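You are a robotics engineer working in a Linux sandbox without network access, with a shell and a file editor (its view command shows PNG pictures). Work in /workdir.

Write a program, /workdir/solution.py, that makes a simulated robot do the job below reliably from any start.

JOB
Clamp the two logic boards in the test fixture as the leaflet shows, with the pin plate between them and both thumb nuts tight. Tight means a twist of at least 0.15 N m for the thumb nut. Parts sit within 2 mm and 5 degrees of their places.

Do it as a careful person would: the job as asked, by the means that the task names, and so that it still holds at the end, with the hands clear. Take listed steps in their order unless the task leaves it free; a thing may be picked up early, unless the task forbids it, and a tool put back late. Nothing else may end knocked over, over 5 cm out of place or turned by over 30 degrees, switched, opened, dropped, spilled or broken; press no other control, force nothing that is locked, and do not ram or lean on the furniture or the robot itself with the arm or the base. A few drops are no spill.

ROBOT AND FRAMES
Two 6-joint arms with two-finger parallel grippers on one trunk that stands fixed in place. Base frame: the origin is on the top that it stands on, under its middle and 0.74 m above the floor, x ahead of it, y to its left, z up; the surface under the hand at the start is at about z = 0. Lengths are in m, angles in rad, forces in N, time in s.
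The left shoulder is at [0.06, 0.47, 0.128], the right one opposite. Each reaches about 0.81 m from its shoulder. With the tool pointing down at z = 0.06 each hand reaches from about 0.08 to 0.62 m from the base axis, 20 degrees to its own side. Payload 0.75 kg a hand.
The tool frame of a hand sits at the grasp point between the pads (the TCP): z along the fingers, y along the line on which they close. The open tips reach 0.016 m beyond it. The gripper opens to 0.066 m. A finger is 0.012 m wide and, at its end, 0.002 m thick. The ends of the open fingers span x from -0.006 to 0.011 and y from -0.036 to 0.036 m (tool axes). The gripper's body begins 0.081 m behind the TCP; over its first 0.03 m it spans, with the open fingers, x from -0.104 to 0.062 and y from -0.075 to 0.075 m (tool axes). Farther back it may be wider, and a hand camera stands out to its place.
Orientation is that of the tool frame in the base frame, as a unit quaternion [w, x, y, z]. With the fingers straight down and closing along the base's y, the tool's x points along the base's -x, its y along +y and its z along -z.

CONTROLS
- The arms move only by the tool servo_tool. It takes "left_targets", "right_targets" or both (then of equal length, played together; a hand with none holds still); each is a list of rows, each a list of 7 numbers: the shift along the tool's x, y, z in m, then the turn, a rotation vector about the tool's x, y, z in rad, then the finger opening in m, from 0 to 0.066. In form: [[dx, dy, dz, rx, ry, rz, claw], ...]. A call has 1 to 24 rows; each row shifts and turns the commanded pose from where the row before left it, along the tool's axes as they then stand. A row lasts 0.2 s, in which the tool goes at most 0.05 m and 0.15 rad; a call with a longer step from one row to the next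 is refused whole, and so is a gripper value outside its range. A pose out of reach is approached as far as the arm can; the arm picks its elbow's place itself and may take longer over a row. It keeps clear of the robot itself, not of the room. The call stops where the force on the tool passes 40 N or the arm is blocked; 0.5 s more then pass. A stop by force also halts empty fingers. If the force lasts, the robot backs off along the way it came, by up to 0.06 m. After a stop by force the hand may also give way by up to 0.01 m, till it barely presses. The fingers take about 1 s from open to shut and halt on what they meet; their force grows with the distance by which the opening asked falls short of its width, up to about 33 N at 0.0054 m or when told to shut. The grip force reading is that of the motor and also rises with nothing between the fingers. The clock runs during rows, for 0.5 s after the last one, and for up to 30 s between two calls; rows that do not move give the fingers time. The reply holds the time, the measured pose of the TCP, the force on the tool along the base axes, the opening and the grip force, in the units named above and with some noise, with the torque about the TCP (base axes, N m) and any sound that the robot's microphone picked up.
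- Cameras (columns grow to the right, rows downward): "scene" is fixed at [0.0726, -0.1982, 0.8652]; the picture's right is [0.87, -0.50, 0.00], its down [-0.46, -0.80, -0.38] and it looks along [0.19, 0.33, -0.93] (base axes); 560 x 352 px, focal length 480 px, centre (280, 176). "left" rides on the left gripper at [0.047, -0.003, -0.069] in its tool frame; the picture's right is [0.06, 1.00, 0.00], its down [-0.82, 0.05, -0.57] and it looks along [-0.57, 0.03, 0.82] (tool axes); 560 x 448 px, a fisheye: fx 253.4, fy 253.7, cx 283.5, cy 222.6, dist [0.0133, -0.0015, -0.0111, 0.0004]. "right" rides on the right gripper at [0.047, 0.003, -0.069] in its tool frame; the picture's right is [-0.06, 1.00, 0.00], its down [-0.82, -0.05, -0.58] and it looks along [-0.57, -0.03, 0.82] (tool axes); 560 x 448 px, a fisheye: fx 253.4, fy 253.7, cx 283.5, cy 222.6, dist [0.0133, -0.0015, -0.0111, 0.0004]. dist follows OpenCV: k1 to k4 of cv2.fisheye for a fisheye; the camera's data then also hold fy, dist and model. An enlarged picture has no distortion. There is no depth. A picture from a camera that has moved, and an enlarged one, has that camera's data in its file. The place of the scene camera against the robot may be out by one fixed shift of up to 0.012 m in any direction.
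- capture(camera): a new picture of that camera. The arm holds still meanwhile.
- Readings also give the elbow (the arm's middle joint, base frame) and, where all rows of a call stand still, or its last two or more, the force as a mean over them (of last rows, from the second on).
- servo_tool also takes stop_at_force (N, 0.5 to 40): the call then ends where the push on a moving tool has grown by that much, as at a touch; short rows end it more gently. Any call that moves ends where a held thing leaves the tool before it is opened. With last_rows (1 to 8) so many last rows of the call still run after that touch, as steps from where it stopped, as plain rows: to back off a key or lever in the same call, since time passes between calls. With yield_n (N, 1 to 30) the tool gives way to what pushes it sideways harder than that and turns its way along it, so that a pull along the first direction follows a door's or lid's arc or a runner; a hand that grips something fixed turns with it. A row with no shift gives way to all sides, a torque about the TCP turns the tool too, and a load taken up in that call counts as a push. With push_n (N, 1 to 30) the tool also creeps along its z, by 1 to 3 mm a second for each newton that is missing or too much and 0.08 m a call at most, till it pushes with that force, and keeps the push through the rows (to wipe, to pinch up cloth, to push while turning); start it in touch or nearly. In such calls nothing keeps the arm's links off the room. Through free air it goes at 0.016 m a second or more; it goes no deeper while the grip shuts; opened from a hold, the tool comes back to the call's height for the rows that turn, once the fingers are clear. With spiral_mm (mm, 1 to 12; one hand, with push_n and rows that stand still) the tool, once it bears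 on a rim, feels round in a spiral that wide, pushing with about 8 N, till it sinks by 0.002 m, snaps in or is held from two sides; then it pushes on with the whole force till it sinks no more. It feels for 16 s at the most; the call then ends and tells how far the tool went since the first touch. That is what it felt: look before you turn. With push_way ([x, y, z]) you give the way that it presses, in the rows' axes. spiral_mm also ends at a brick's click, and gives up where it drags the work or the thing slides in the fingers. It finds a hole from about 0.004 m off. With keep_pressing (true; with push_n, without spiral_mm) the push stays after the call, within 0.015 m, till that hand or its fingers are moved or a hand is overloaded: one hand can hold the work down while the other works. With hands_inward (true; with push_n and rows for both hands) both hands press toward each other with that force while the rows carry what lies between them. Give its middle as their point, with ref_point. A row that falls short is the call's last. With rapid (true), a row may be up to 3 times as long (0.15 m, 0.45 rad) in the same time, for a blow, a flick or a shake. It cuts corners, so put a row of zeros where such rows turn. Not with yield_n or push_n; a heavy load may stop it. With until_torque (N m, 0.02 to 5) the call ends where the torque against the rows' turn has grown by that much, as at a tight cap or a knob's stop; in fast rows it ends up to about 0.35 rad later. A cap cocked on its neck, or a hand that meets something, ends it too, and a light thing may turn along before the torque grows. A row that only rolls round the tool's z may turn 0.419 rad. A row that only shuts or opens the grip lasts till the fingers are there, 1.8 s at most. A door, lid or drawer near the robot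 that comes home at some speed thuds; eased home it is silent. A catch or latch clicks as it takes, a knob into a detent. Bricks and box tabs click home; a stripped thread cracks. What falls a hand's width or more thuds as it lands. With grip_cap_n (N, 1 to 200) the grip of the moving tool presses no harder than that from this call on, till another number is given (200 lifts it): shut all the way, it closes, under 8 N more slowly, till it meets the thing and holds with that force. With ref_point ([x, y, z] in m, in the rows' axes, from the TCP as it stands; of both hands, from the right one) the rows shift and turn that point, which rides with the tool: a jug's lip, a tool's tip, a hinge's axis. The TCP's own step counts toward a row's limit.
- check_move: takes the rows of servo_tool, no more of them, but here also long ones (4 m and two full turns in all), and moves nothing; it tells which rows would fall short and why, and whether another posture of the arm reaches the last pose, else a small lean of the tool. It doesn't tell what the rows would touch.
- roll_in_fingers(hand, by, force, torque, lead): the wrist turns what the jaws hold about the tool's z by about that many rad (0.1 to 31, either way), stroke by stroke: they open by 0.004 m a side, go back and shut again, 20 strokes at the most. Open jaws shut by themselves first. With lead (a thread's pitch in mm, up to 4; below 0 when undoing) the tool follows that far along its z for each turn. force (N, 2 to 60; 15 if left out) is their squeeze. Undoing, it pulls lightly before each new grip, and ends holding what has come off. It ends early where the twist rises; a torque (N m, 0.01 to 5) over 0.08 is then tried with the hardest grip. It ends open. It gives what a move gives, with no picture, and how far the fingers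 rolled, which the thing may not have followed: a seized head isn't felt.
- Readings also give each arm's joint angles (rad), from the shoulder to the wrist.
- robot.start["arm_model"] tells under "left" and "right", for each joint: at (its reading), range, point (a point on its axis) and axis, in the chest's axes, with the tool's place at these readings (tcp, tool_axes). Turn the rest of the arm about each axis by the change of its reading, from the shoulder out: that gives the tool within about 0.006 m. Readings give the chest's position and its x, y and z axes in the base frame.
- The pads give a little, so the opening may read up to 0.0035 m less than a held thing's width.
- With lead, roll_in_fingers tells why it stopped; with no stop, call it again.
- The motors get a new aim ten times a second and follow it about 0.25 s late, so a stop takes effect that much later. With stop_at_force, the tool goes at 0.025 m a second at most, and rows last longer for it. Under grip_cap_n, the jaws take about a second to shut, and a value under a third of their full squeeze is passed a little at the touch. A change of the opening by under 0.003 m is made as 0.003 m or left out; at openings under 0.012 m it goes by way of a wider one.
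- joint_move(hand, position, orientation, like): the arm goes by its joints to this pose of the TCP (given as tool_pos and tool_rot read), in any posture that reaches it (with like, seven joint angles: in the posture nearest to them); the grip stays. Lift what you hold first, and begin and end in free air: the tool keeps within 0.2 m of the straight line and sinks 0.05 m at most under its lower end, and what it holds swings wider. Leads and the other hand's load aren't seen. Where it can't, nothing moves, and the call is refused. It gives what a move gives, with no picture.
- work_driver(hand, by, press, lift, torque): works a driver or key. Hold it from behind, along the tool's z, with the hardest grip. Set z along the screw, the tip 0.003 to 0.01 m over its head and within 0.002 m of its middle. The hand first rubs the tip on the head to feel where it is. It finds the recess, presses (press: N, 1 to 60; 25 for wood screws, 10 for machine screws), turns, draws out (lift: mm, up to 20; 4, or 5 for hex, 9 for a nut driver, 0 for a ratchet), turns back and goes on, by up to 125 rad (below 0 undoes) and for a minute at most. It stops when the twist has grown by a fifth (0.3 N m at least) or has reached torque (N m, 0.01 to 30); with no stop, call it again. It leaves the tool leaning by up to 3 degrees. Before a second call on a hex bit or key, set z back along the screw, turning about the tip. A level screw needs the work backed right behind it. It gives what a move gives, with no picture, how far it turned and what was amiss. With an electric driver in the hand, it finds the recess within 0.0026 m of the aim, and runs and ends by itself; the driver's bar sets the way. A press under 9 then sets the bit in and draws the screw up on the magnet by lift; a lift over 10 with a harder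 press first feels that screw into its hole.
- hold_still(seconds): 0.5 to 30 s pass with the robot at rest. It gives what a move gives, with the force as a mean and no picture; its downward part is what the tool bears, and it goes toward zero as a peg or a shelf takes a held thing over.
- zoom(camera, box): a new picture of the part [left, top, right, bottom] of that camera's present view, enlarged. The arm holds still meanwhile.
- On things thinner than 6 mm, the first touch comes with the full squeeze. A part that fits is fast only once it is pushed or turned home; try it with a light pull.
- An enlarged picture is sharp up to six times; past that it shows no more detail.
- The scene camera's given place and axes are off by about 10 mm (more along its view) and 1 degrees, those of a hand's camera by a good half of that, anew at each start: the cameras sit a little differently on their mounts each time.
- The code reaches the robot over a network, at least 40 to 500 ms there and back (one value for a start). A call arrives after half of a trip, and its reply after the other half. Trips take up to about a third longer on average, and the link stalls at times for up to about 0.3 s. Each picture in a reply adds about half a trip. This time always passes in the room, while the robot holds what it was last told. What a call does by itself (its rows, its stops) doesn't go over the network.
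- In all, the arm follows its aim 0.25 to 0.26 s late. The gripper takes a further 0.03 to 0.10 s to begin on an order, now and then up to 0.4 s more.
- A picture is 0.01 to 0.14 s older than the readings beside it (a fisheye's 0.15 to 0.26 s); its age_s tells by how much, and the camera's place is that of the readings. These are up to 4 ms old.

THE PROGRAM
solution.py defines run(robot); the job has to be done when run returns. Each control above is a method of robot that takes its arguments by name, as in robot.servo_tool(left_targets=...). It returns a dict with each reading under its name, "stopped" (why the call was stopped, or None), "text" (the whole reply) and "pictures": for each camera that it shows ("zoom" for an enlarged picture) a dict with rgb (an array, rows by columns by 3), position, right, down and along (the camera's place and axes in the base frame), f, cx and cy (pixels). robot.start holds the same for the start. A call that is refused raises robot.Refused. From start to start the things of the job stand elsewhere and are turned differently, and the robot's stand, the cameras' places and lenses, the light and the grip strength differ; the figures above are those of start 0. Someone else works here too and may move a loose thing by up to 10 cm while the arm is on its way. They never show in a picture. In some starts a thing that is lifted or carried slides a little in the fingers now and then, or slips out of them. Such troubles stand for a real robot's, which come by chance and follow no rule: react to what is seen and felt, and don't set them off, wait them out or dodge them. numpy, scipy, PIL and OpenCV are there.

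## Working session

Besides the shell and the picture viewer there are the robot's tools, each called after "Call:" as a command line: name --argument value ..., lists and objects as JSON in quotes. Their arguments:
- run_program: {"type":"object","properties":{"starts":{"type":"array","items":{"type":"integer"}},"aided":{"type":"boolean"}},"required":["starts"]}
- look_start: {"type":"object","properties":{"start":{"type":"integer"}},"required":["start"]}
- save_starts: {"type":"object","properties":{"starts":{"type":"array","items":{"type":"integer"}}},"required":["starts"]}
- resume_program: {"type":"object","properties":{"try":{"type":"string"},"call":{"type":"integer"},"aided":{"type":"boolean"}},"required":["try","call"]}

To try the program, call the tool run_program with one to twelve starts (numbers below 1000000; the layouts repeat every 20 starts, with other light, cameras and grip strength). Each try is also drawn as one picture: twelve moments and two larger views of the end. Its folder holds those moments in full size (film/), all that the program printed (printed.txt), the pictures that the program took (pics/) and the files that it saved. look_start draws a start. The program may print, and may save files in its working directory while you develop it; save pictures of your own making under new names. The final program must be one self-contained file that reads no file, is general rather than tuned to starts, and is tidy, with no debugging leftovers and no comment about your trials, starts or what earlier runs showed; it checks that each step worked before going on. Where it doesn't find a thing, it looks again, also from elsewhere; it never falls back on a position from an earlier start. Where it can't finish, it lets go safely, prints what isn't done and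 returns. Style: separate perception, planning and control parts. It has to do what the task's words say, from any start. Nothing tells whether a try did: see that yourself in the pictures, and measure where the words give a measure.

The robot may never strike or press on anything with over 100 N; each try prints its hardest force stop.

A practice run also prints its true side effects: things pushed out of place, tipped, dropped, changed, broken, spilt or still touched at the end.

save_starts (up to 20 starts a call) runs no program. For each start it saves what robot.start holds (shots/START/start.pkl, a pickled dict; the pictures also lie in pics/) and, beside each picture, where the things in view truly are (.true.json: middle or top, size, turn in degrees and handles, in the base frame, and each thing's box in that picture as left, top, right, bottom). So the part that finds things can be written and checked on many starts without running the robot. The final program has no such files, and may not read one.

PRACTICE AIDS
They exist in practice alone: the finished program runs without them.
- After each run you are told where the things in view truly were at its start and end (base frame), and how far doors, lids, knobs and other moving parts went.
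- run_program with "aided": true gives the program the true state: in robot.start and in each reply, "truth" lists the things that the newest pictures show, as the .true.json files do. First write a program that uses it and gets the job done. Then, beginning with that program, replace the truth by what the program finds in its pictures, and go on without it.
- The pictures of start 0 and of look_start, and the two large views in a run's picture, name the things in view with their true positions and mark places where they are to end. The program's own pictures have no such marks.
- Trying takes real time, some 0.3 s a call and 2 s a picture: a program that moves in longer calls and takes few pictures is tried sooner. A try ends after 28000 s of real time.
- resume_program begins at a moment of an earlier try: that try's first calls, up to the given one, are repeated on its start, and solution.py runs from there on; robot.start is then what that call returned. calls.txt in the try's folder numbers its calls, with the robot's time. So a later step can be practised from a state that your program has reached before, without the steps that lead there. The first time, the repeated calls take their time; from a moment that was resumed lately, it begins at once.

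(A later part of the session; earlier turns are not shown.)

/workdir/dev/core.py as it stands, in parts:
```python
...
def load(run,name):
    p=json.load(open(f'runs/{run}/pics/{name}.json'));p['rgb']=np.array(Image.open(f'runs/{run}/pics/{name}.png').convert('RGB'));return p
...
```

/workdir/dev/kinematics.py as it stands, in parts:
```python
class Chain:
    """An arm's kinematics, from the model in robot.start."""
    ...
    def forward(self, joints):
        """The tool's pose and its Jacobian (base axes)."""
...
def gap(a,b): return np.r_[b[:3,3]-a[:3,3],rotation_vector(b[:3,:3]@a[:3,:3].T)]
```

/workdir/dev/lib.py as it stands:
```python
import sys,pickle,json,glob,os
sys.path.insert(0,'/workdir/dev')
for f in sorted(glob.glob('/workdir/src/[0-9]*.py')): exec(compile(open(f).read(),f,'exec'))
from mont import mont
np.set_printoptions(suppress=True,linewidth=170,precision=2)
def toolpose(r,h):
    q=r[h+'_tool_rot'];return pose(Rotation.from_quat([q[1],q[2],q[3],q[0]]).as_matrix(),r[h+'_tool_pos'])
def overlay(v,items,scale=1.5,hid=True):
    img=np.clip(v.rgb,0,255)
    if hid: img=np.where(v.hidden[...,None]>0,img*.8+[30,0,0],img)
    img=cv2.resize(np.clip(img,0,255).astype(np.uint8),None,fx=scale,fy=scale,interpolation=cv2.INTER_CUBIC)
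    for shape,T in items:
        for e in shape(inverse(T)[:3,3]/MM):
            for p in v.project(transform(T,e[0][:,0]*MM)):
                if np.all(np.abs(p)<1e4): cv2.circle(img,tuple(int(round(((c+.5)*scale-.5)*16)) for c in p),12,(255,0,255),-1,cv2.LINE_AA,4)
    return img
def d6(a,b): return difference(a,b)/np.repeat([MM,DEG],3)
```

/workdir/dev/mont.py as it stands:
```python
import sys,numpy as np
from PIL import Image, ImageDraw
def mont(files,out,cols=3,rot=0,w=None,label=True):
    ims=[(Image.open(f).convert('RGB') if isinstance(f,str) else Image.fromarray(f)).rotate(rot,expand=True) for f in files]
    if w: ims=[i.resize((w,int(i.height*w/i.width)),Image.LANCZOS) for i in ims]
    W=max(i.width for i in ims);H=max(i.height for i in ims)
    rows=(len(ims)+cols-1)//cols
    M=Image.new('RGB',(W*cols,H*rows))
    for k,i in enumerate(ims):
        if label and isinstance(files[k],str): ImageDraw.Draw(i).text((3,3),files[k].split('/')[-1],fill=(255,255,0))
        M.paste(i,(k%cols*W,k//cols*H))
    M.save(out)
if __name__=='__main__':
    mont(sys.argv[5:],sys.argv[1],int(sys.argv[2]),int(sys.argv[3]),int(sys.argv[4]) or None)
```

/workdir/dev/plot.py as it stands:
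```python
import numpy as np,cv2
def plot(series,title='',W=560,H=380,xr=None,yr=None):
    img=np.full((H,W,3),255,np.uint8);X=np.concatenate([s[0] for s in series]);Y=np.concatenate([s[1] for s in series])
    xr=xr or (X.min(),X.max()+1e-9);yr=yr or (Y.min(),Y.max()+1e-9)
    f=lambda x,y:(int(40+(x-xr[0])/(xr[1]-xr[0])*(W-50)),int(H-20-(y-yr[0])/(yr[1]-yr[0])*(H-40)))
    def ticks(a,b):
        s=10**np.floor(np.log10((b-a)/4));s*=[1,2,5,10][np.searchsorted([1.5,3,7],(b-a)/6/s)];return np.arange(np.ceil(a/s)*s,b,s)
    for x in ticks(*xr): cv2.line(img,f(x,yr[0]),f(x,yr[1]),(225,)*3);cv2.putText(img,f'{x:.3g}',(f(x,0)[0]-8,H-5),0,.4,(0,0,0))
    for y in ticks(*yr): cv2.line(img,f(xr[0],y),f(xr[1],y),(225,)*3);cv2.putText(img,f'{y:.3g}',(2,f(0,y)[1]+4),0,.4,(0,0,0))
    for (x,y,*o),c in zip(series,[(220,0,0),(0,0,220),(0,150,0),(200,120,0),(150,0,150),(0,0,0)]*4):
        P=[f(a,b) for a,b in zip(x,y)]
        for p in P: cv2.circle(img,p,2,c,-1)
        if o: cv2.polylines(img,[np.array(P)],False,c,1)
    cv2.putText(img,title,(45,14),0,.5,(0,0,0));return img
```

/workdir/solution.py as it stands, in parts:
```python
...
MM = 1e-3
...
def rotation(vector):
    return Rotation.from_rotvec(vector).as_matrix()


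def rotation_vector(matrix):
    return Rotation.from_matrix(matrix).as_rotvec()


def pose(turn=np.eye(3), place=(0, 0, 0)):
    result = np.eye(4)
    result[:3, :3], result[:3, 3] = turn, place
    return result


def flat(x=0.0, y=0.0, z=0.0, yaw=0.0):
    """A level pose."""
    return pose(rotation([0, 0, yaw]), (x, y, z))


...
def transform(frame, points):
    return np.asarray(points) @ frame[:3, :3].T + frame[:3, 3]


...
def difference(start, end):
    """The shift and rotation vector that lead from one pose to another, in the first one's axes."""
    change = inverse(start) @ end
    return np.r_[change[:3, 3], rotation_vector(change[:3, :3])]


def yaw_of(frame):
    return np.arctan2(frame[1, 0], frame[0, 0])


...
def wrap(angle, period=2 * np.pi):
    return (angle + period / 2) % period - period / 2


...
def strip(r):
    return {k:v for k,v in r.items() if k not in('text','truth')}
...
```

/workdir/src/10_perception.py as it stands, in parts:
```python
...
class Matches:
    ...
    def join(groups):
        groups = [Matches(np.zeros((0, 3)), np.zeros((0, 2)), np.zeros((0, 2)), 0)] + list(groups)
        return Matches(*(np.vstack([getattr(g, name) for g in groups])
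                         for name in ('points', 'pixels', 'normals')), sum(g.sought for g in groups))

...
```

View /workdir/pics/a7b.png

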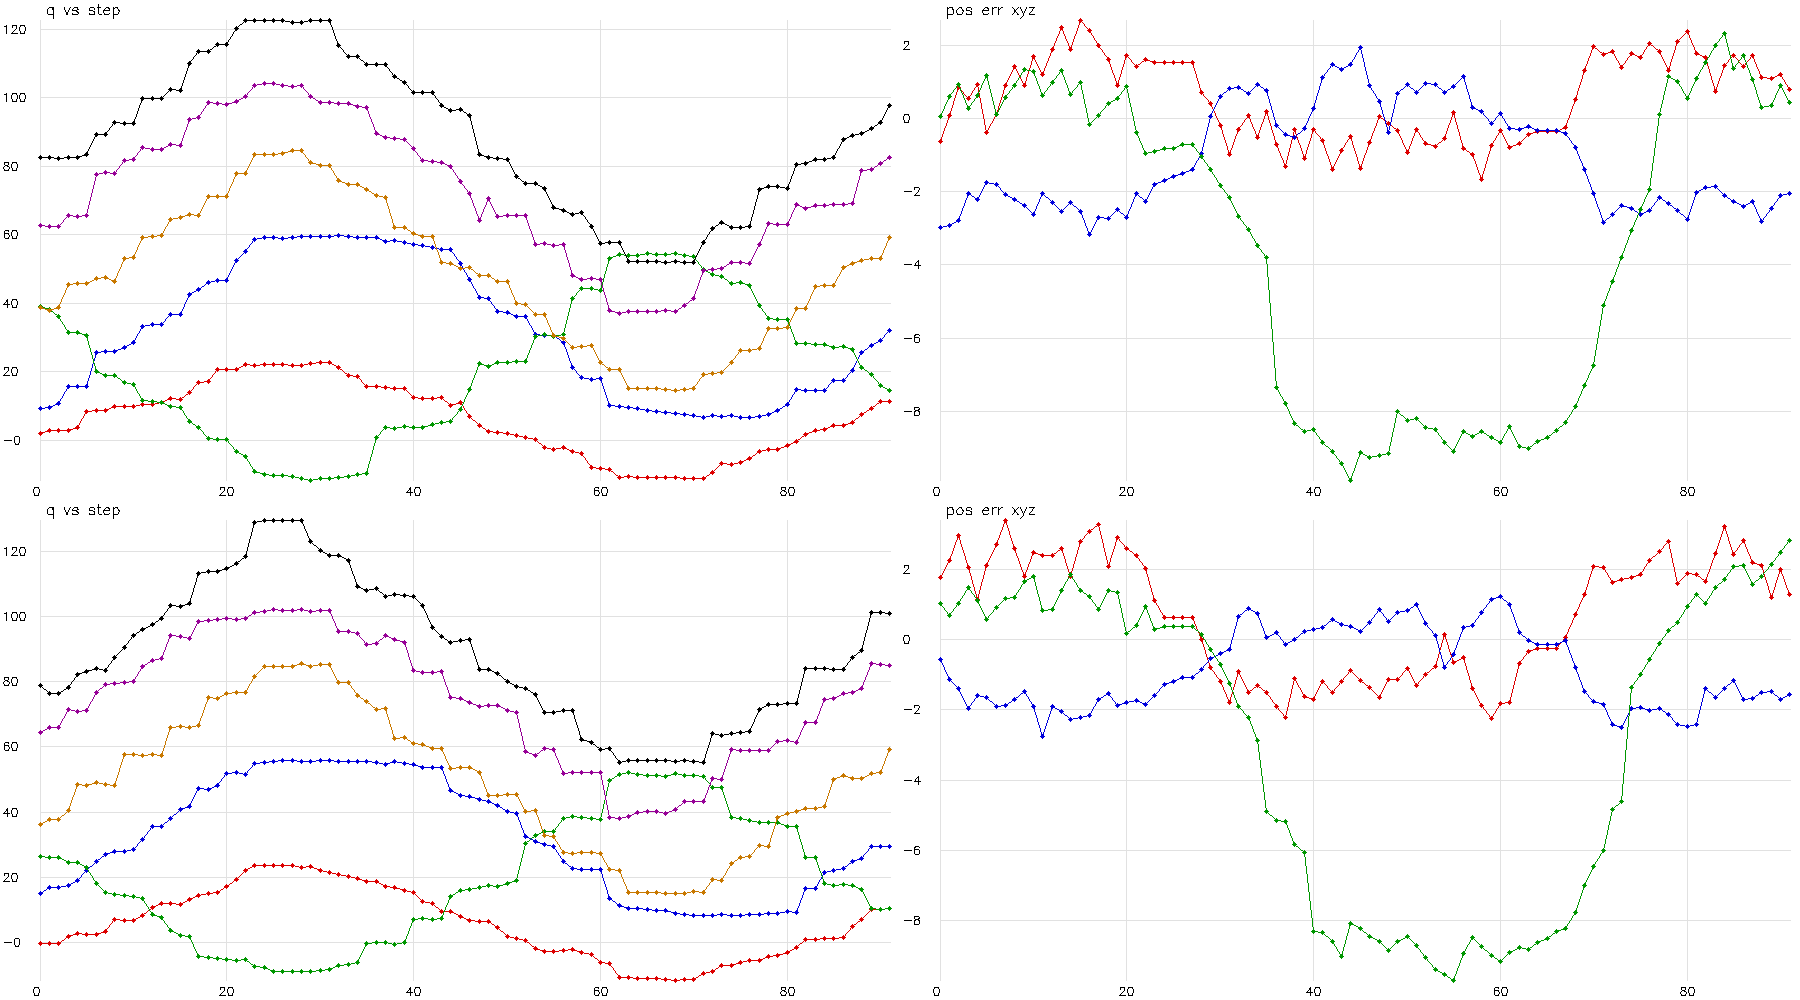

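```bash
cd /workdir; cat > dev/a7c.py <<'EOF'
exec(open('/workdir/dev/lib.py').read())
from plot import plot
exec(open('dev/kinematics.py').read())
ims=[]
for s in (1,3):
    st=pickle.load(open(f'shots/{s}/start.pkl','rb'));ch=Chain(st,'right')
    log=pickle.load(open(f'runs/007_start{s}/log.pkl','rb'))
    R=[l for l in log if l[0]=='ramp']
    c=np.array([l[1][-1] for l in R]);q=np.array([l[3] for l in R]);n=np.arange(len(R))
    e=np.array([gap(ch.forward(a)[0],toolpose(l[4],'right')) for a,l in zip(c,R)])
    ims.append(plot([(n,e[:,j+3]*1e3+20*j,1) for j in range(3)],'rot err xyz',W=900,H=500))
    T0=ch.forward(c[0])[0]
    e=np.array([gap(T0,toolpose(l[4],'right')) for a,l in zip(c,R)]);ec=np.array([gap(T0,ch.forward(a)[0]) for a,l in zip(c,R)])
    ims.append(plot([(n,e[:,j]*1e3,1) for j in range(3)]+[(n,ec[:,j]*1e3,1) for j in range(3)],'pos xyz',W=900,H=500))
    if s==1:
        for k in range(0,24): print(k,R[k][4]['right_tool_pos'],R[k][4]['right_tool_rot'],(ch.forward(c[k])[0][:3,3]*1e3),Rotation.from_matrix(ch.forward(c[k])[0][:3,:3]).as_quat()[[3,0,1,2]]*1e3)
mont(ims,'pics/a7b.png',cols=2)
EOF
python3 dev/a7c.py; sed -n 1,14p runs/007_start1/calls.txt | cut -c1-400
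```

```text
0 [0.2036, -0.0276, 0.1197] [-0.003, -0.705, 0.71, -0.004] [204.21 -24.64 119.65] [  -1.34 -706.33  707.88    0.42]
1 [0.2035, -0.0272, 0.1199] [-0.002, -0.705, 0.709, -0.004] [203.43 -24.27 119.3 ] [  -2.67 -705.84  708.37    0.83]
2 [0.2035, -0.0267, 0.1199] [-0.002, -0.705, 0.709, -0.003] [202.64 -23.91 118.96] [  -4.01 -705.34  708.86    1.24]
3 [0.2024, -0.0256, 0.1189] [-0.005, -0.705, 0.71, -0.001] [201.85 -23.55 118.61] [  -5.35 -704.84  709.34    1.65]
4 [0.202, -0.0254, 0.1189] [-0.005, -0.705, 0.71, -0.001] [201.06 -23.2  118.27] [  -6.69 -704.35  709.82    2.05]
5 [0.1999, -0.0246, 0.1191] [-0.005, -0.706, 0.708, -0.001] [200.27 -22.84 117.92] [  -8.04 -703.85  710.3     2.45]
6 [0.1996, -0.0243, 0.1177] [-0.01, -0.704, 0.71, -0.002] [199.48 -22.49 117.58] [  -9.38 -703.36  710.77    2.84]
7 [0.1996, -0.0242, 0.1178] [-0.01, -0.704, 0.71, -0.002] [198.68 -22.13 117.23] [ -10.73 -702.86  711.24    3.23]
8 [0.1993, -0.024, 0.1178] [-0.009, -0.703, 0.711, -0.003] [197.89 -21.78 116.89] [ -12.07 -702.36  711.71    3.62]
9 [0.198, -0.0238, 0.1179] [-0.012, -0.703, 0.711, -0.001] [197.1  -21.43 116.55] [ -13.42 -701.86  712.17    4.  ]
10 [0.198, -0.0237, 0.1175] [-0.013, -0.703, 0.711, -0.001] [196.3  -21.09 116.21] [ -14.77 -701.37  712.63    4.38]
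11 [0.1967, -0.0228, 0.1165] [-0.016, -0.7, 0.714, 0.0] [195.5  -20.74 115.86] [ -16.12 -700.87  713.09    4.76]
12 [0.1966, -0.0227, 0.1165] [-0.015, -0.7, 0.714, 0.001] [194.71 -20.39 115.52] [ -17.48 -700.37  713.55    5.13]
13 [0.1964, -0.0226, 0.1165] [-0.015, -0.7, 0.714, 0.001] [193.91 -20.05 115.18] [ -18.83 -699.87  714.      5.5 ]
14 [0.195, -0.022, 0.1155] [-0.018, -0.699, 0.715, 0.002] [193.11 -19.71 114.84] [ -20.18 -699.37  714.45    5.87]
15 [0.195, -0.0219, 0.1155] [-0.018, -0.699, 0.715, 0.003] [192.31 -19.37 114.5 ] [ -21.54 -698.87  714.89    6.23]
16 [0.1939, -0.0222, 0.114] [-0.022, -0.697, 0.717, 0.0] [191.51 -19.03 114.17] [ -22.9  -698.37  715.34    6.58]
17 [0.1927, -0.0214, 0.1139] [-0.022, -0.697, 0.717, 0.0] [190.7  -18.69 113.83] [ -24.26 -697.87  715.78    6.94]
18 [0.1915, -0.0211, 0.1139] [-0.025, -0.697, 0.717, 0.002] [189.9  -18.36 113.49] [ -25.62 -697.37  716.21    7.29]
19 [0.19, -0.0205, 0.1137] [-0.025, -0.697, 0.716, 0.002] [189.1  -18.03 113.15] [ -26.98 -696.87  716.65    7.64]
20 [0.19, -0.0204, 0.1137] [-0.025, -0.697, 0.716, 0.002] [188.29 -17.69 112.82] [ -28.34 -696.37  717.08    7.98]
21 [0.1889, -0.0194, 0.1121] [-0.028, -0.695, 0.718, 0.004] [187.48 -17.36 112.48] [ -29.7  -695.87  717.5     8.32]
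22 [0.1883, -0.0193, 0.1112] [-0.029, -0.695, 0.719, 0.003] [186.68 -17.03 112.15] [ -31.07 -695.37  717.93    8.65]
23 [0.1874, -0.0185, 0.1109] [-0.032, -0.694, 0.719, 0.005] [185.87 -16.71 111.81] [ -32.43 -694.87  718.35    8.98]
1 1.2 s servo_tool
2 4.8 s servo_tool
3 5.6 s servo_tool
4 6.4 s servo_tool
5 7.3 s servo_tool
6 8.1 s servo_tool
7 8.9 s servo_tool
8 9.7 s servo_tool
9 10.5 s servo_tool
10 11.4 s servo_tool
11 12.2 s servo_tool
12 13.0 s servo_tool
13 13.8 s servo_tool
14 14.7 s servo_tool
```

View /workdir/pics/a7b.png

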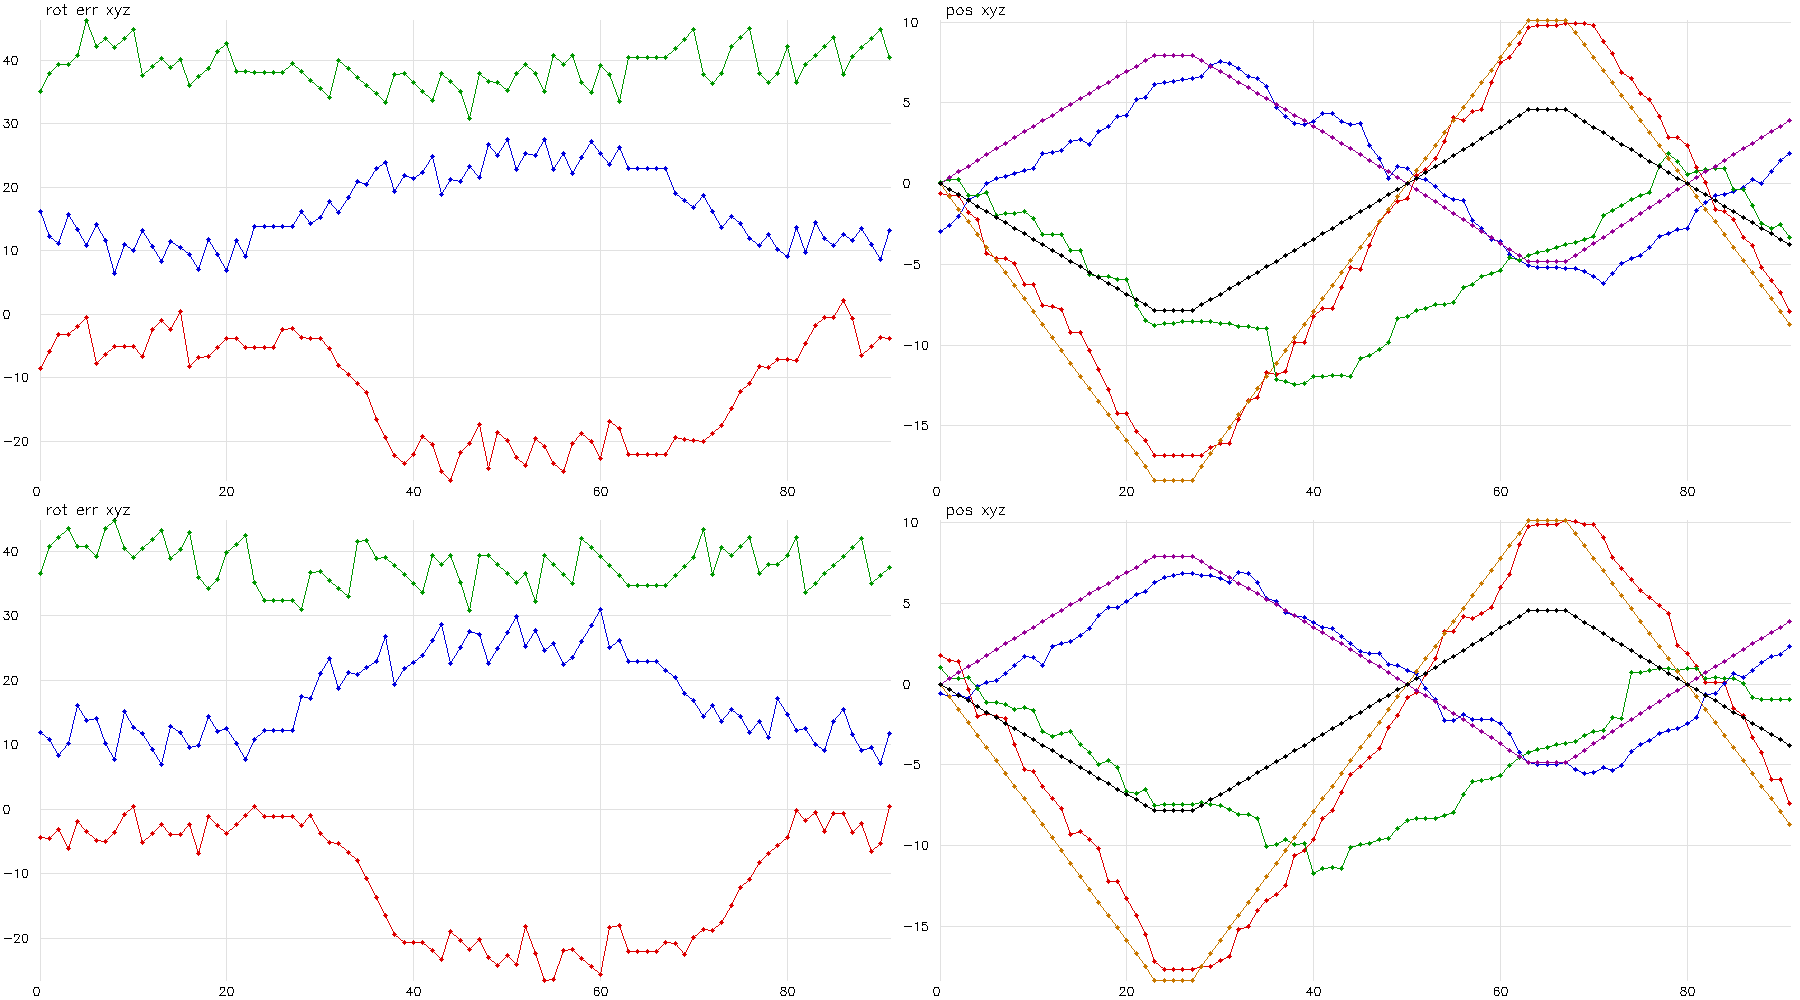

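```bash
cd /workdir; cat > dev/a8.py <<'EOF'
exec(open('/workdir/dev/lib.py').read())
for s in range(20):
    th={}
    for f in glob.glob(f'shots/{s}/pics/*.true.json'):
        d=json.load(open(f))
        if s==0 and 'scene' in f: print(json.dumps(d)[:2500])
        for t in (d if isinstance(d,list) else d['things']): th[t['name']]=t
    if s==0: print(list(th))
    out=[]
    for n,t in th.items():
        p=np.array(t.get('middle',t.get('top')))
        if any(k in n for k in ('fixture','nut','leaflet')):
            out.append(f"{n[-9:]} ({p[0]:.3f},{p[1]:.3f}) L{np.hypot(p[0]-.06,p[1]-.47):.3f} R{np.hypot(p[0]-.06,p[1]+.47):.3f}")
    print(s,' | '.join(sorted(out)))
st=pickle.load(open('shots/0/start.pkl','rb'));print(st['arm_model']['right']);print(st['text'][:1500]);print(st.keys())
EOF
python3 dev/a8.py
```

```text
{"time_s": 0.0, "things": [{"name": "green logic board", "centre": [0.235, 0.175, 0.016], "size": [0.068, 0.03, 0.004], "yaw": -104.0, "tilt": 0, "foot_top_z": [0.014, 0.018], "box": [238, 135, 261, 169]}, {"name": "pin plate", "centre": [0.222, -0.12, 0.017], "size": [0.076, 0.038, 0.006], "yaw": -69.0, "tilt": 0, "foot_top_z": [0.014, 0.02], "box": [301, 264, 348, 308]}, {"name": "blue logic board", "centre": [0.322, -0.125, 0.016], "size": [0.068, 0.03, 0.004], "yaw": -12.0, "tilt": 0, "foot_top_z": [0.014, 0.018], "box": [352, 254, 369, 274]}, {"name": "pressure bar", "centre": [0.32, 0.195, 0.018], "size": [0.128, 0.032, 0.008], "yaw": -81.0, "tilt": 0, "foot_top_z": [0.014, 0.022], "box": [256, 99, 308, 152]}, {"name": "thumb nut", "centre": [0.332, 0.069, 0.014], "size": [0.026, 0.026, 0.016], "yaw": 100.0, "tilt": 0, "foot_top_z": [0.006, 0.022], "box": [313, 165, 327, 179]}, {"name": "thumb nut", "centre": [0.35, -0.01, 0.014], "size": [0.026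, 0.026, 0.016], "yaw": 90.0, "tilt": 0, "foot_top_z": [0.006, 0.022]}, {"name": "test fixture", "centre": [0.255, 0.025, 0.035], "size": [0.132, 0.08, 0.058], "yaw": -90.0, "tilt": 0, "foot_top_z": [0.006, 0.064], "box": [263, 171, 334, 249]}, {"name": "grey job board", "centre": [0.28, 0.025, 0.007], "size": [0.52, 0.24, 0.014], "yaw": -90.0, "tilt": 0, "foot_top_z": [0.0, 0.014], "box": [193, 81, 441, 352]}, {"name": "test fixture leaflet", "centre": [0.529, 0.055, 0.133], "size": [0.42, 0.193, 0.265], "yaw": -88.0, "tilt": 0, "foot_top_z": [0.0, 0.265], "box": [308, 0, 560, 244]}]}
['green logic board', 'pin plate', 'blue logic board', 'pressure bar', 'thumb nut', 'test fixture', 'grey job board', 'test fixture leaflet']Traceback (most recent call last):
  File "/workdir/dev/a8.py", line 13, in <module>
    out.append(f"{n[-9:]} ({p[0]:.3f},{p[1]:.3f}) L{np.hypot(p[0]-.06,p[1]-.47):.3f} R{np.hypot(p[0]-.06,p[1]+.47):.3f}")
                            ~^^^
IndexError: too many indices for array: array is 0-dimensional, but 1 were indexed
```

View /workdir/runs/007_start3/film.png

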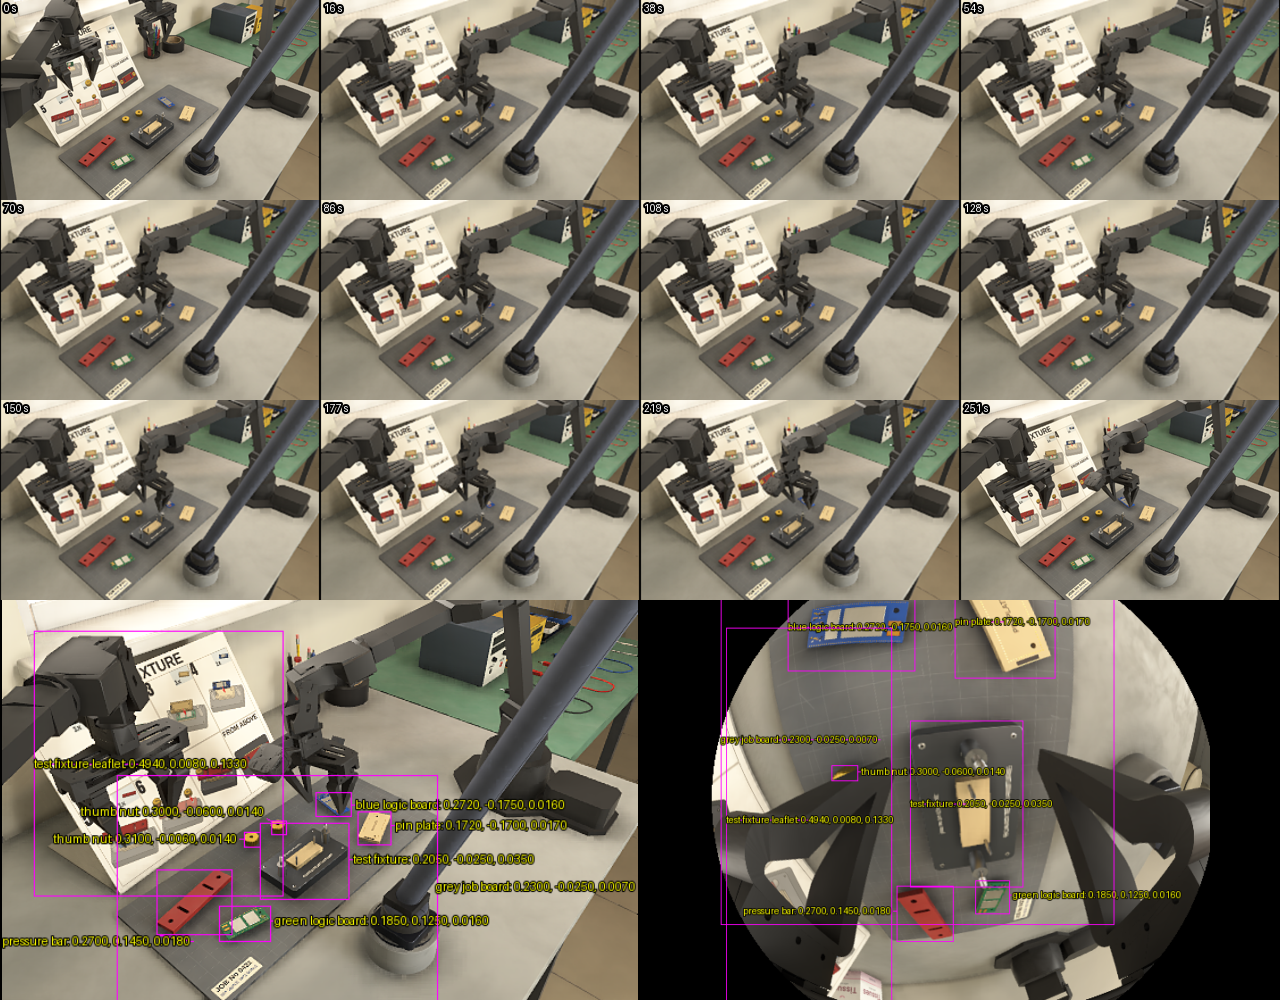

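```bash
cd /workdir; cat > dev/a8.py <<'EOF'
exec(open('/workdir/dev/lib.py').read())
for s in range(20):
    th={}
    for f in glob.glob(f'shots/{s}/pics/*.true.json'):
        d=json.load(open(f))
        for t in d['things']: th[(t['name'],tuple(t['centre']))]=t
    out=[]
    for (n,_),t in th.items():
        p=np.array(t['centre'])
        if n in('test fixture','thumb nut'):
            out.append(f"{n[-3:]} ({p[0]:.3f},{p[1]:.3f}) L{np.hypot(p[0]-.06,p[1]-.47):.3f} R{np.hypot(p[0]-.06,p[1]+.47):.3f}")
        if 'leaflet' in n: out.append(f"z ({p[0]:.3f},{p[1]:.3f}) {t['yaw']}")
    print(s,' | '.join(sorted(out)))
st=pickle.load(open('shots/0/start.pkl','rb'));print(st['arm_model']['right']);print(st['text'][:300]);print(st.keys())
for s in range(20):
    st=pickle.load(open(f'shots/{s}/start.pkl','rb'));print(s,st['left_tool_pos'],st['right_tool_pos'],st['chest position'],st['arm_model']['left']['point'][1],st['left_tool_rot'])
EOF
python3 dev/a8.py
```

```text
0 nut (0.332,0.069) L0.485 R0.604 | nut (0.350,-0.010) L0.561 R0.544 | ure (0.255,0.025) L0.486 R0.532 | z (0.529,0.055) -88.0
1 nut (0.287,0.010) L0.513 R0.531 | nut (0.300,-0.060) L0.582 R0.475 | ure (0.205,-0.025) L0.516 R0.468 | z (0.477,-0.108) -92.0
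2 nut (0.250,-0.060) L0.563 R0.452 | nut (0.256,-0.006) L0.515 R0.504 | ure (0.155,-0.025) L0.504 R0.455 | z (0.440,-0.031) -92.0
3 nut (0.300,-0.060) L0.582 R0.475 | nut (0.310,-0.006) L0.538 R0.527 | ure (0.205,-0.025) L0.516 R0.468 | z (0.494,0.008) -84.0
4 nut (0.331,-0.037) L0.575 R0.511 | nut (0.350,0.060) L0.502 R0.604 | ure (0.255,0.025) L0.486 R0.532 | z (0.541,0.081) -83.0
5 nut (0.300,0.060) L0.475 R0.582 | nut (0.316,-0.035) L0.566 R0.505 | ure (0.205,0.025) L0.468 R0.516 | z (0.504,0.011) -90.0
6 nut (0.300,-0.060) L0.582 R0.475 | nut (0.313,0.024) L0.513 R0.555 | ure (0.205,-0.025) L0.516 R0.468 | z (0.495,0.056) -85.0
7 nut (0.302,-0.009) L0.537 R0.521 | nut (0.315,-0.070) L0.597 R0.474 | ure (0.205,-0.025) L0.516 R0.468 | z (0.476,0.039) -93.0
8 nut (0.243,0.035) L0.472 R0.537 | nut (0.250,-0.010) L0.516 R0.498 | ure (0.155,0.025) L0.455 R0.504 | z (0.457,0.004) -96.0
9 nut (0.350,-0.060) L0.604 R0.502 | nut (0.350,0.010) L0.544 R0.561 | ure (0.255,-0.025) L0.532 R0.486 | z (0.535,-0.087) -88.0
10 nut (0.246,-0.078) L0.579 R0.434 | nut (0.250,0.010) L0.498 R0.516 | ure (0.155,-0.025) L0.504 R0.455 | z (0.438,-0.018) -86.0
11 nut (0.277,0.000) L0.518 R0.518 | nut (0.290,0.078) L0.454 R0.594 | ure (0.205,0.025) L0.468 R0.516 | z (0.490,-0.047) -87.0
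12 nut (0.290,0.021) L0.504 R0.542 | nut (0.300,-0.060) L0.582 R0.475 | ure (0.205,-0.025) L0.516 R0.468 | z (0.483,-0.113) -87.0
13 nut (0.300,0.060) L0.475 R0.582 | nut (0.316,0.001) L0.534 R0.536 | ure (0.205,0.025) L0.468 R0.516 | z (0.486,0.057) -94.0
14 nut (0.388,0.051) L0.532 R0.616 | nut (0.400,-0.010) L0.588 R0.572 | ure (0.305,0.025) L0.508 R0.552 | z (0.600,-0.025) -87.0
15 nut (0.286,0.017) L0.506 R0.537 | nut (0.300,0.110) L0.433 R0.628 | ure (0.205,0.075) L0.421 R0.564 | z (0.492,0.048) -96.0
16 nut (0.300,-0.060) L0.582 R0.475 | nut (0.300,0.010) L0.519 R0.537 | ure (0.205,-0.025) L0.516 R0.468 | z (0.494,0.070) -87.0
17 nut (0.337,-0.025) L0.567 R0.524 | nut (0.350,0.060) L0.502 R0.604 | ure (0.255,0.025) L0.486 R0.532 | z (0.543,-0.015) -84.0
18 nut (0.250,-0.010) L0.516 R0.498 | nut (0.262,0.053) L0.463 R0.561 | ure (0.155,0.025) L0.455 R0.504 | z (0.441,0.043) -96.0
19 nut (0.286,-0.088) L0.602 R0.444 | nut (0.292,0.036) L0.492 R0.557 | ure (0.205,-0.025) L0.516 R0.468 | z (0.488,-0.088) -89.0
{'at': [1.07233, 0.44488, 0.0, 0.81053, 0.0014, 1.90328, 1.06709], 'range': [[-3.05433, 3.05433], [-1.81514, 1.22173], [0.0, 0.0], [0.03491, 3.10669], [-3.05433, 3.05433], [-1.8326, 2.19911], [-3.05433, 3.05433]], 'point': [[0.06, -0.47, -0.048], [0.06, -0.47, 0.0], [0.06, -0.47, 0.0], [0.1474, -0.3094, 0.2452], [0.2383, -0.1424, 0.3072], [0.2838, -0.0589, 0.3383], [0.2828, -0.0604, 0.2335]], 'axis': [[0.0, 0.0, 1.0], [-0.8783, 0.4781, 0.0], [0.0, 0.0, 0.0], [-0.8783, 0.4781, 0.0], [0.4545, 0.835, 0.3102], [-0.8785, 0.4777, 0.0013], [-0.0094, -0.0145, -0.9999]], 'slides': [False, False, False, False, False, False, False], 'tcp': [0.282, -0.0618, 0.1385], 'tool_axes': [[-1.0, -0.0048, 0.0086], [-0.005, 0.9999, -0.0144], [-0.0086, -0.0145, -0.9999]]}
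clock: 0.0
left_tool_pos: [0.31, 0.1695, 0.2481]
left_tool_rot: [-0.004, 0.001, 1.0, 0.006]
left_ft_force: [0.4, 0.1, 1.3]
left_moment: [-0.02, 0.02, 0.04]
left_grip_width: 0.066
left_grasp_force: 0.0
left_joint angles: [0.876, 0.122, 0.0, 1.353, 0.0, 1.684, 0.873]
left_elbow: [0.1211, 0.397, 0.4188
dict_keys(['stopped', 'text', 'clock', 'left_tool_pos', 'left_tool_rot', 'left_ft_force', 'left_moment', 'left_grip_width', 'left_grasp_force', 'left_joint angles', 'left_elbow', 'right_tool_pos', 'right_tool_rot', 'right_ft_force', 'right_moment', 'right_grip_width', 'right_grasp_force', 'right_joint angles', 'right_elbow', 'chest position', 'chest axes', 'pictures', 'arm_model'])
0 [0.31, 0.1695, 0.2481] [0.2819, -0.0616, 0.2666] [0.0001, -0.0001, 0.1281] [0.06, 0.47, 0.0] [-0.004, 0.001, 1.0, 0.006]
1 [0.3244, 0.1377, 0.2236] [0.3103, -0.1693, 0.2877] [-0.0, -0.0001, 0.1279] [0.06, 0.47, 0.0] [-0.004, 0.002, 1.0, 0.005]
2 [0.3454, 0.07, 0.2223] [0.3688, -0.1938, 0.2239] [-0.0001, -0.0001, 0.128] [0.06, 0.47, 0.0] [-0.005, 0.003, 1.0, 0.007]
3 [0.3341, 0.1123, 0.2228] [0.3083, -0.1703, 0.2501] [0.0001, -0.0001, 0.1281] [0.06, 0.47, 0.0] [-0.004, 0.003, 1.0, 0.006]
4 [0.3504, 0.2262, 0.2237] [0.3387, -0.0981, 0.2225] [-0.0001, -0.0001, 0.1279] [0.06, 0.47, 0.0] [-0.006, 0.002, 1.0, 0.004]
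5 [0.3131, 0.1632, 0.2539] [0.2843, -0.0464, 0.2577] [-0.0001, 0.0, 0.128] [0.06, 0.47, 0.0] [-0.005, 0.002, 1.0, 0.006]
6 [0.3323, 0.1179, 0.2228] [0.3255, -0.1359, 0.2233] [0.0002, 0.0, 0.1281] [0.06, 0.47, 0.0] [-0.005, 0.003, 1.0, 0.007]
7 [0.3403, 0.0903, 0.2228] [0.3257, -0.1347, 0.2614] [0.0001, -0.0, 0.1281] [0.06, 0.47, 0.0] [-0.004, 0.004, 1.0, 0.007]
8 [0.2916, 0.1991, 0.2902] [0.3353, -0.1078, 0.2229] [-0.0, 0.0, 0.1279] [0.06, 0.47, 0.0] [-0.005, 0.002, 1.0, 0.005]
9 [0.335, 0.1101, 0.2227] [0.3275, -0.1316, 0.2234] [-0.0002, 0.0, 0.1281] [0.06, 0.47, 0.0] [-0.004, 0.002, 1.0, 0.007]
10 [0.3361, 0.1041, 0.2231] [0.3152, -0.1585, 0.2234] [-0.0001, 0.0001, 0.1281] [0.06, 0.47, 0.0] [-0.005, 0.003, 1.0, 0.007]
11 [0.3495, 0.2286, 0.2238] [0.3402, -0.0927, 0.2228] [-0.0001, 0.0001, 0.1282] [0.06, 0.47, 0.0] [-0.006, 0.002, 1.0, 0.005]
12 [0.3231, 0.1418, 0.2521] [0.3612, -0.2088, 0.2234] [0.0, 0.0, 0.1279] [0.06, 0.47, 0.0] [-0.005, 0.002, 1.0, 0.006]
13 [0.3005, 0.1865, 0.302] [0.3294, -0.1254, 0.2232] [0.0001, 0.0, 0.1279] [0.06, 0.47, 0.0] [-0.005, 0.002, 1.0, 0.006]
14 [0.3185, 0.1534, 0.2766] [0.3256, -0.136, 0.2232] [-0.0003, -0.0001, 0.1281] [0.06, 0.47, 0.0] [-0.005, 0.002, 1.0, 0.007]
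15 [0.2847, 0.3069, 0.3421] [0.2891, -0.0011, 0.2221] [-0.0, -0.0, 0.1279] [0.06, 0.47, 0.0] [-0.004, 0.001, 1.0, 0.004]
16 [0.2734, 0.0923, 0.2788] [0.3133, -0.1612, 0.2237] [0.0001, -0.0001, 0.1281] [0.06, 0.47, 0.0] [-0.003, 0.003, 1.0, 0.007]
17 [0.3158, 0.1575, 0.2235] [0.3427, -0.0821, 0.2224] [0.0, 0.0, 0.128] [0.06, 0.47, 0.0] [-0.004, 0.003, 1.0, 0.006]
18 [0.3092, 0.1711, 0.2459] [0.2752, -0.0868, 0.2698] [-0.0, -0.0001, 0.1278] [0.06, 0.47, 0.0] [-0.004, 0.002, 1.0, 0.006]
19 [0.3344, 0.1108, 0.2507] [0.3246, -0.1369, 0.223] [0.0001, -0.0, 0.128] [0.06, 0.47, 0.0] [-0.006, 0.003, 1.0, 0.005]
```

```bash
cd /workdir; cat dev/t1.py; cat > src/20_planning.py <<'EOF'
# ======================================================================================
# Planning: kinematics, paths and grips
# ======================================================================================

class Trouble(Exception):
    """A step did not work out."""


def gap(start, end):
    """The shift and rotation vector that lead from one pose to another, in the base's axes."""
    return np.r_[end[:3, 3] - start[:3, 3], rotation_vector(end[:3, :3] @ start[:3, :3].T)]


class Chain:
    """An arm's kinematics, from the model in robot.start."""

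    def __init__(self, start, side):
        model = start['arm_model'][side]
        self.used = [i for i, axis in enumerate(model['axis']) if any(axis)]
        chest = pose(Rotation.from_matrix(np.transpose(start['chest axes'])).as_matrix(), start['chest position'])
        self.points = transform(chest, np.array(model['point'])[self.used])
        self.axes = np.array(model['axis'])[self.used] @ chest[:3, :3].T
        self.axes /= np.linalg.norm(self.axes, axis=1)[:, None]
        self.home = np.array(model['at'])[self.used]
        self.limits = np.array(model['range'])[self.used]
        self.tool = chest @ pose(Rotation.from_matrix(np.transpose(model['tool_axes'])).as_matrix(), model['tcp'])
        self.shoulder = self.points[1]

    def forward(self, joints):
        """The tool's pose and its Jacobian (base axes)."""
        frame, points, axes = np.eye(4), [], []
        turns = Rotation.from_rotvec(self.axes * (joints - self.home)[:, None]).as_matrix()
        for turn, point, axis in zip(turns, self.points, self.axes):
            points.append(transform(frame, point))
            axes.append(frame[:3, :3] @ axis)
            frame = frame @ pose(turn, point - turn @ point)
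        frame = frame @ self.tool
        return frame, np.hstack([np.cross(axes, frame[:3, 3] - np.array(points)), axes]).T

    def follow(self, target, joints):
        """The joint angles near the given ones that reach a pose, or None."""
        for _ in range(30):
            frame, jacobian = self.forward(joints)
            error = gap(frame, target)
            if np.abs(error).max() < 1e-5:
                return joints
            step = np.linalg.solve(jacobian.T @ jacobian + 1e-6 * np.eye(6), jacobian.T @ error)
            joints = joints + step * min(1, 0.4 / np.abs(step).max())
        return None

    def solve(self, target, margin=0.03):
        """The elbow-up joint angles that reach a pose and keep this far from their limits, or None."""
        seed = self.home.copy()
        swing = bearing(self.shoulder, target[:3, 3]) - bearing(self.shoulder, self.tool[:3, 3])
        seed[0] += wrap(swing) * self.axes[0, 2]
        seed[5] += wrap(yaw_of(target) - yaw_of(self.tool) - swing) * self.axes[5, 2]
        joints = self.follow(target, seed)
        if joints is None:
            return None
        joints[5] = wrap(joints[5])
        inside = (joints > self.limits[:, 0] + margin) & (joints < self.limits[:, 1] - margin)
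        return joints if inside.all() else None

    def path(self, joints, target, stride):
        """Joint angles, row by row, that take the tool along a straight line and ease in and out."""
        end = self.solve(target)
        if end is None:
            raise Trouble('a pose is out of reach')
        start = self.forward(joints)[0]
        shift = target[:3, 3] - start[:3, 3]
        turn = max(np.abs(end - joints).max(), abs(end[0] - joints[0]) + abs(end[5] - joints[5]))
        count = int(max(np.linalg.norm(shift) / stride, turn / 0.085)) + 1
        steps = []
        for time in np.arange(1, count + 1) / count:
            share = time * time * (3 - 2 * time)
            between = joints + share * (end - joints)
            steps.append(self.follow(pose(self.forward(between)[0][:3, :3], start[:3, 3] + share * shift), between))
            if steps[-1] is None:
                raise Trouble('a path leaves the reach of the arm')
        return steps


def bearing(start, end):
    return np.arctan2(end[1] - start[1], end[0] - start[0])


POINTING_DOWN = pose(np.diag([1.0, -1.0, -1.0]))


def grip_pose(part, yaw, pitch=0.0, height=None):
    """The tool's pose in the frame of a part that it holds. A round part lies on the wrist's axis."""
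    tip = (TIP_MIDDLE if part.turns else 0, 0, TIP_REACH)
    return (flat(z=part.grip_height if height is None else height, yaw=yaw) @ POINTING_DOWN
            @ pose(rotation([0, pitch, 0])) @ pose(place=np.negative(tip)))
EOF
cat > src/30_control.py <<'EOF'
# ======================================================================================
# Control: one arm with its gripper and its camera
# ======================================================================================

FULL_OPENING = 0.066
MAX_ROWS = 24


class Arm:
    """Moves an arm by its readings, making up for the sag and the friction of its joints.

    A joint only follows once its aim leads by `bias + play` or trails by `bias - play`.
    Both are learnt from where each move ends.
    """
    STICKING = np.array([0.8, 2.0, 1.5, 1.5, 1.5, 2.0]) * 1e-3

    def __init__(self, robot, side):
        self.robot, self.side = robot, side
        self.chain = Chain(robot.start, side)
        self.bias = np.array([0, -8, 2, 0, 0, 0]) * 1e-3
        self.play = np.array([2.5, 15, 9, 3, 2.5, 3]) * 1e-3
        self.opening = FULL_OPENING
        self._read(robot.start)
        self.command = self.reading

    def _read(self, reply):
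        w, x, y, z = reply[self.side + '_tool_rot']
        self.reading = pose(Rotation.from_quat([x, y, z, w]).as_matrix(), reply[self.side + '_tool_pos'])
        angles = np.array(reply[self.side + '_joint angles'])[self.chain.used]
        joints = self.chain.follow(self.reading, angles)
        self.joints = angles if joints is None else joints
        self.width = reply[self.side + '_grip_width']
        self.reply = reply

    def _play(self, aims, **options):
        """Sends these commanded poses, a row for each."""
        for first in range(0, len(aims), MAX_ROWS):
            batch = aims[first:first + MAX_ROWS]
            rows = [difference(a, b).tolist() + [self.opening] for a, b in zip([self.command] + batch, batch)]
            self._read(self.robot.servo_tool(**{self.side + '_targets': rows}, **options))
            self.command = batch[-1]
            if self.reply['stopped']:
                self.command = self.reading
                raise Trouble(f"the {self.side} arm stopped: {self.reply['stopped']}")

    def go(self, target, stride=25 * MM, learn=True):
        """One straight move to a pose."""
        steps = self.chain.path(self.joints, target, stride)
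        ways = np.clip(np.diff([self.joints] + steps, axis=0) / self.STICKING, -1, 1)
        if len(steps) > 1:
            ways[0], ways[-1] = (np.clip(change / self.STICKING, -1, 1) for change in
                                 (steps[1] - self.joints, steps[-1] - ([self.joints] + steps)[-3]))
        self._play([self.chain.forward(joints + self.bias + way * self.play)[0]
                    for joints, way in zip([self.joints] + steps, [ways[0], *ways])])
        if learn:
            miss = np.clip(steps[-1] - self.joints, -0.012, 0.012)
            self.bias += 0.2 * miss
            self.play = np.clip(self.play + 0.2 * miss * ways[-1], 0, 0.025)

    def set_opening(self, opening):
        self.opening = float(min(opening, FULL_OPENING))
        self._play([self.command] * 2)
EOF
cat > dev/build.sh <<'EOF'
#!/bin/bash
# usage: build.sh [extra files appended]
cd /workdir
python3 - "$@" <<'PY'
import sys,glob
parts=[open(f).read().strip('\n') for f in sorted(glob.glob('src/[0-9]*.py'))+sys.argv[1:]]
open('solution.py','w').write('\n\n\n'.join(parts)+'\n')
PY
python3 -m py_compile solution.py && rm -rf __pycache__
EOF
chmod +x dev/build.sh
cat > dev/exp3.py <<'EOF'
import pickle
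def run(robot):
    np.set_printoptions(suppress=True,precision=1,linewidth=200)
    log=[]
    A={s:Arm(robot,s) for s in ('left','right')}
    print(robot.check_move(left_targets=[[0,0,0.01,0,0,0,0.066]])['text'][:600])
    for s,sg in (('left',1),('right',-1)):
        r=robot.joint_move(hand=s,position=[0.33,0.32*sg,0.25],orientation=[0,0,1,0]);A[s]._read(r);A[s].command=pose(np.diag([-1.,1,-1]),[0.33,0.32*sg,0.25])
        if sg==1: print(r['text'])
        print('jm err',gap(A[s].command,A[s].reading)*1e3)
        A[s].set_opening(0.066);print('after zero',gap(A[s].command,A[s].reading)*1e3)
    for s,sg in (('left',1),('right',-1)):
        a=A[s]
        for C in ([0.205,0.15*sg,0.10],[0.205,-0.025*sg,0.12]):
            T=flat(*C,sg*np.pi/2)@POINTING_DOWN
            def go(T,tag):
                q0=a.joints;a.go(T);log.append((s,tag,T,q0,a.joints,a.reading,a.command,a.bias.copy(),a.play.copy()))
                return gap(T,a.reading)*1e3
            print(s,'travel',go(flat(z=.04)@T,'travel'))
            for rep in range(3):
                e=[go(flat(z=.01)@T,'down')]
                e+=[go(flat(z=.01)@T,'settle') for k in range(5)]
                e+=[go(flat(z=.01-0.002*k)@T,'step') for k in range(1,7)]
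                e+=[go(flat(z=.04)@T,'up')]
                e=np.array(e);print(' lat',np.hypot(e[:,0],e[:,1]),'z',e[:,2],'yaw',e[:,5].round(0))
            print(' bias',a.bias*1e3,'play',a.play*1e3)
        a.go(flat(z=.1)@T);a.go(pose(np.diag([-1.,1,-1]),[0.33,0.32*sg,0.25]))
    pickle.dump(log,open('log.pkl','wb'))
EOF
dev/build.sh dev/exp3.py
```

```text
exec(open('/workdir/dev/lib.py').read())
import time
log=pickle.load(open('runs/005_start1/log.pkl','rb'));st=pickle.load(open('shots/1/start.pkl','rb'))
gain=colour_gain(st['pictures']['right']['rgb']);print(gain)
v=View(st['pictures']['right'],gain);nom=inverse(v.given)@toolpose(st,'right')
for v,w in [(v,.066)]+[(View(log[i][3],gain),log[i][2]['right_grip_width']) for i in (0,1,2,3)]:
    t=time.time();f=find_tool(v,nom,w);print(d6(nom,f.frame),f.support,f.share,time.time()-t)
    if w==.066: tool=f.frame
ref=pickle.load(open('dev/fixposes2.pkl','rb'));L=None;ims=[]
for i in (13,21,15,17,19,23,12,20):
    v=View(log[i][3],gain);hide_fingers(v,tool,.066)
    ground=tool@inverse(toolpose(log[i][2],'right'))@flat(z=.006)
    c=spot(v,ground,BLOCK,((.05,.45),(-.3,.3)))
    t=time.time();f=acquire_fixture(v,ground@c[0]);r=ref[i|1]@flat(z=.00035)
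    print(i,len(c),d6(r,f.frame),f.support,round(f.share,2),time.time()-t)
    if L is None: L=Lettering(v,f.frame);print(len(L.patches))
    t=time.time();g=track_fixture(v,L,r@nudge(np.array([4,-3,3,15,-15,20])*1e-3),(GREEN,BAR,NUT));print('   ',d6(r,g.frame),g.support,round(g.share,2),time.time()-t)
    ims.append(overlay(v,[(fixture_shape(()),f.frame)],1))
mont(ims[2:],'pics/a.png',3)
```

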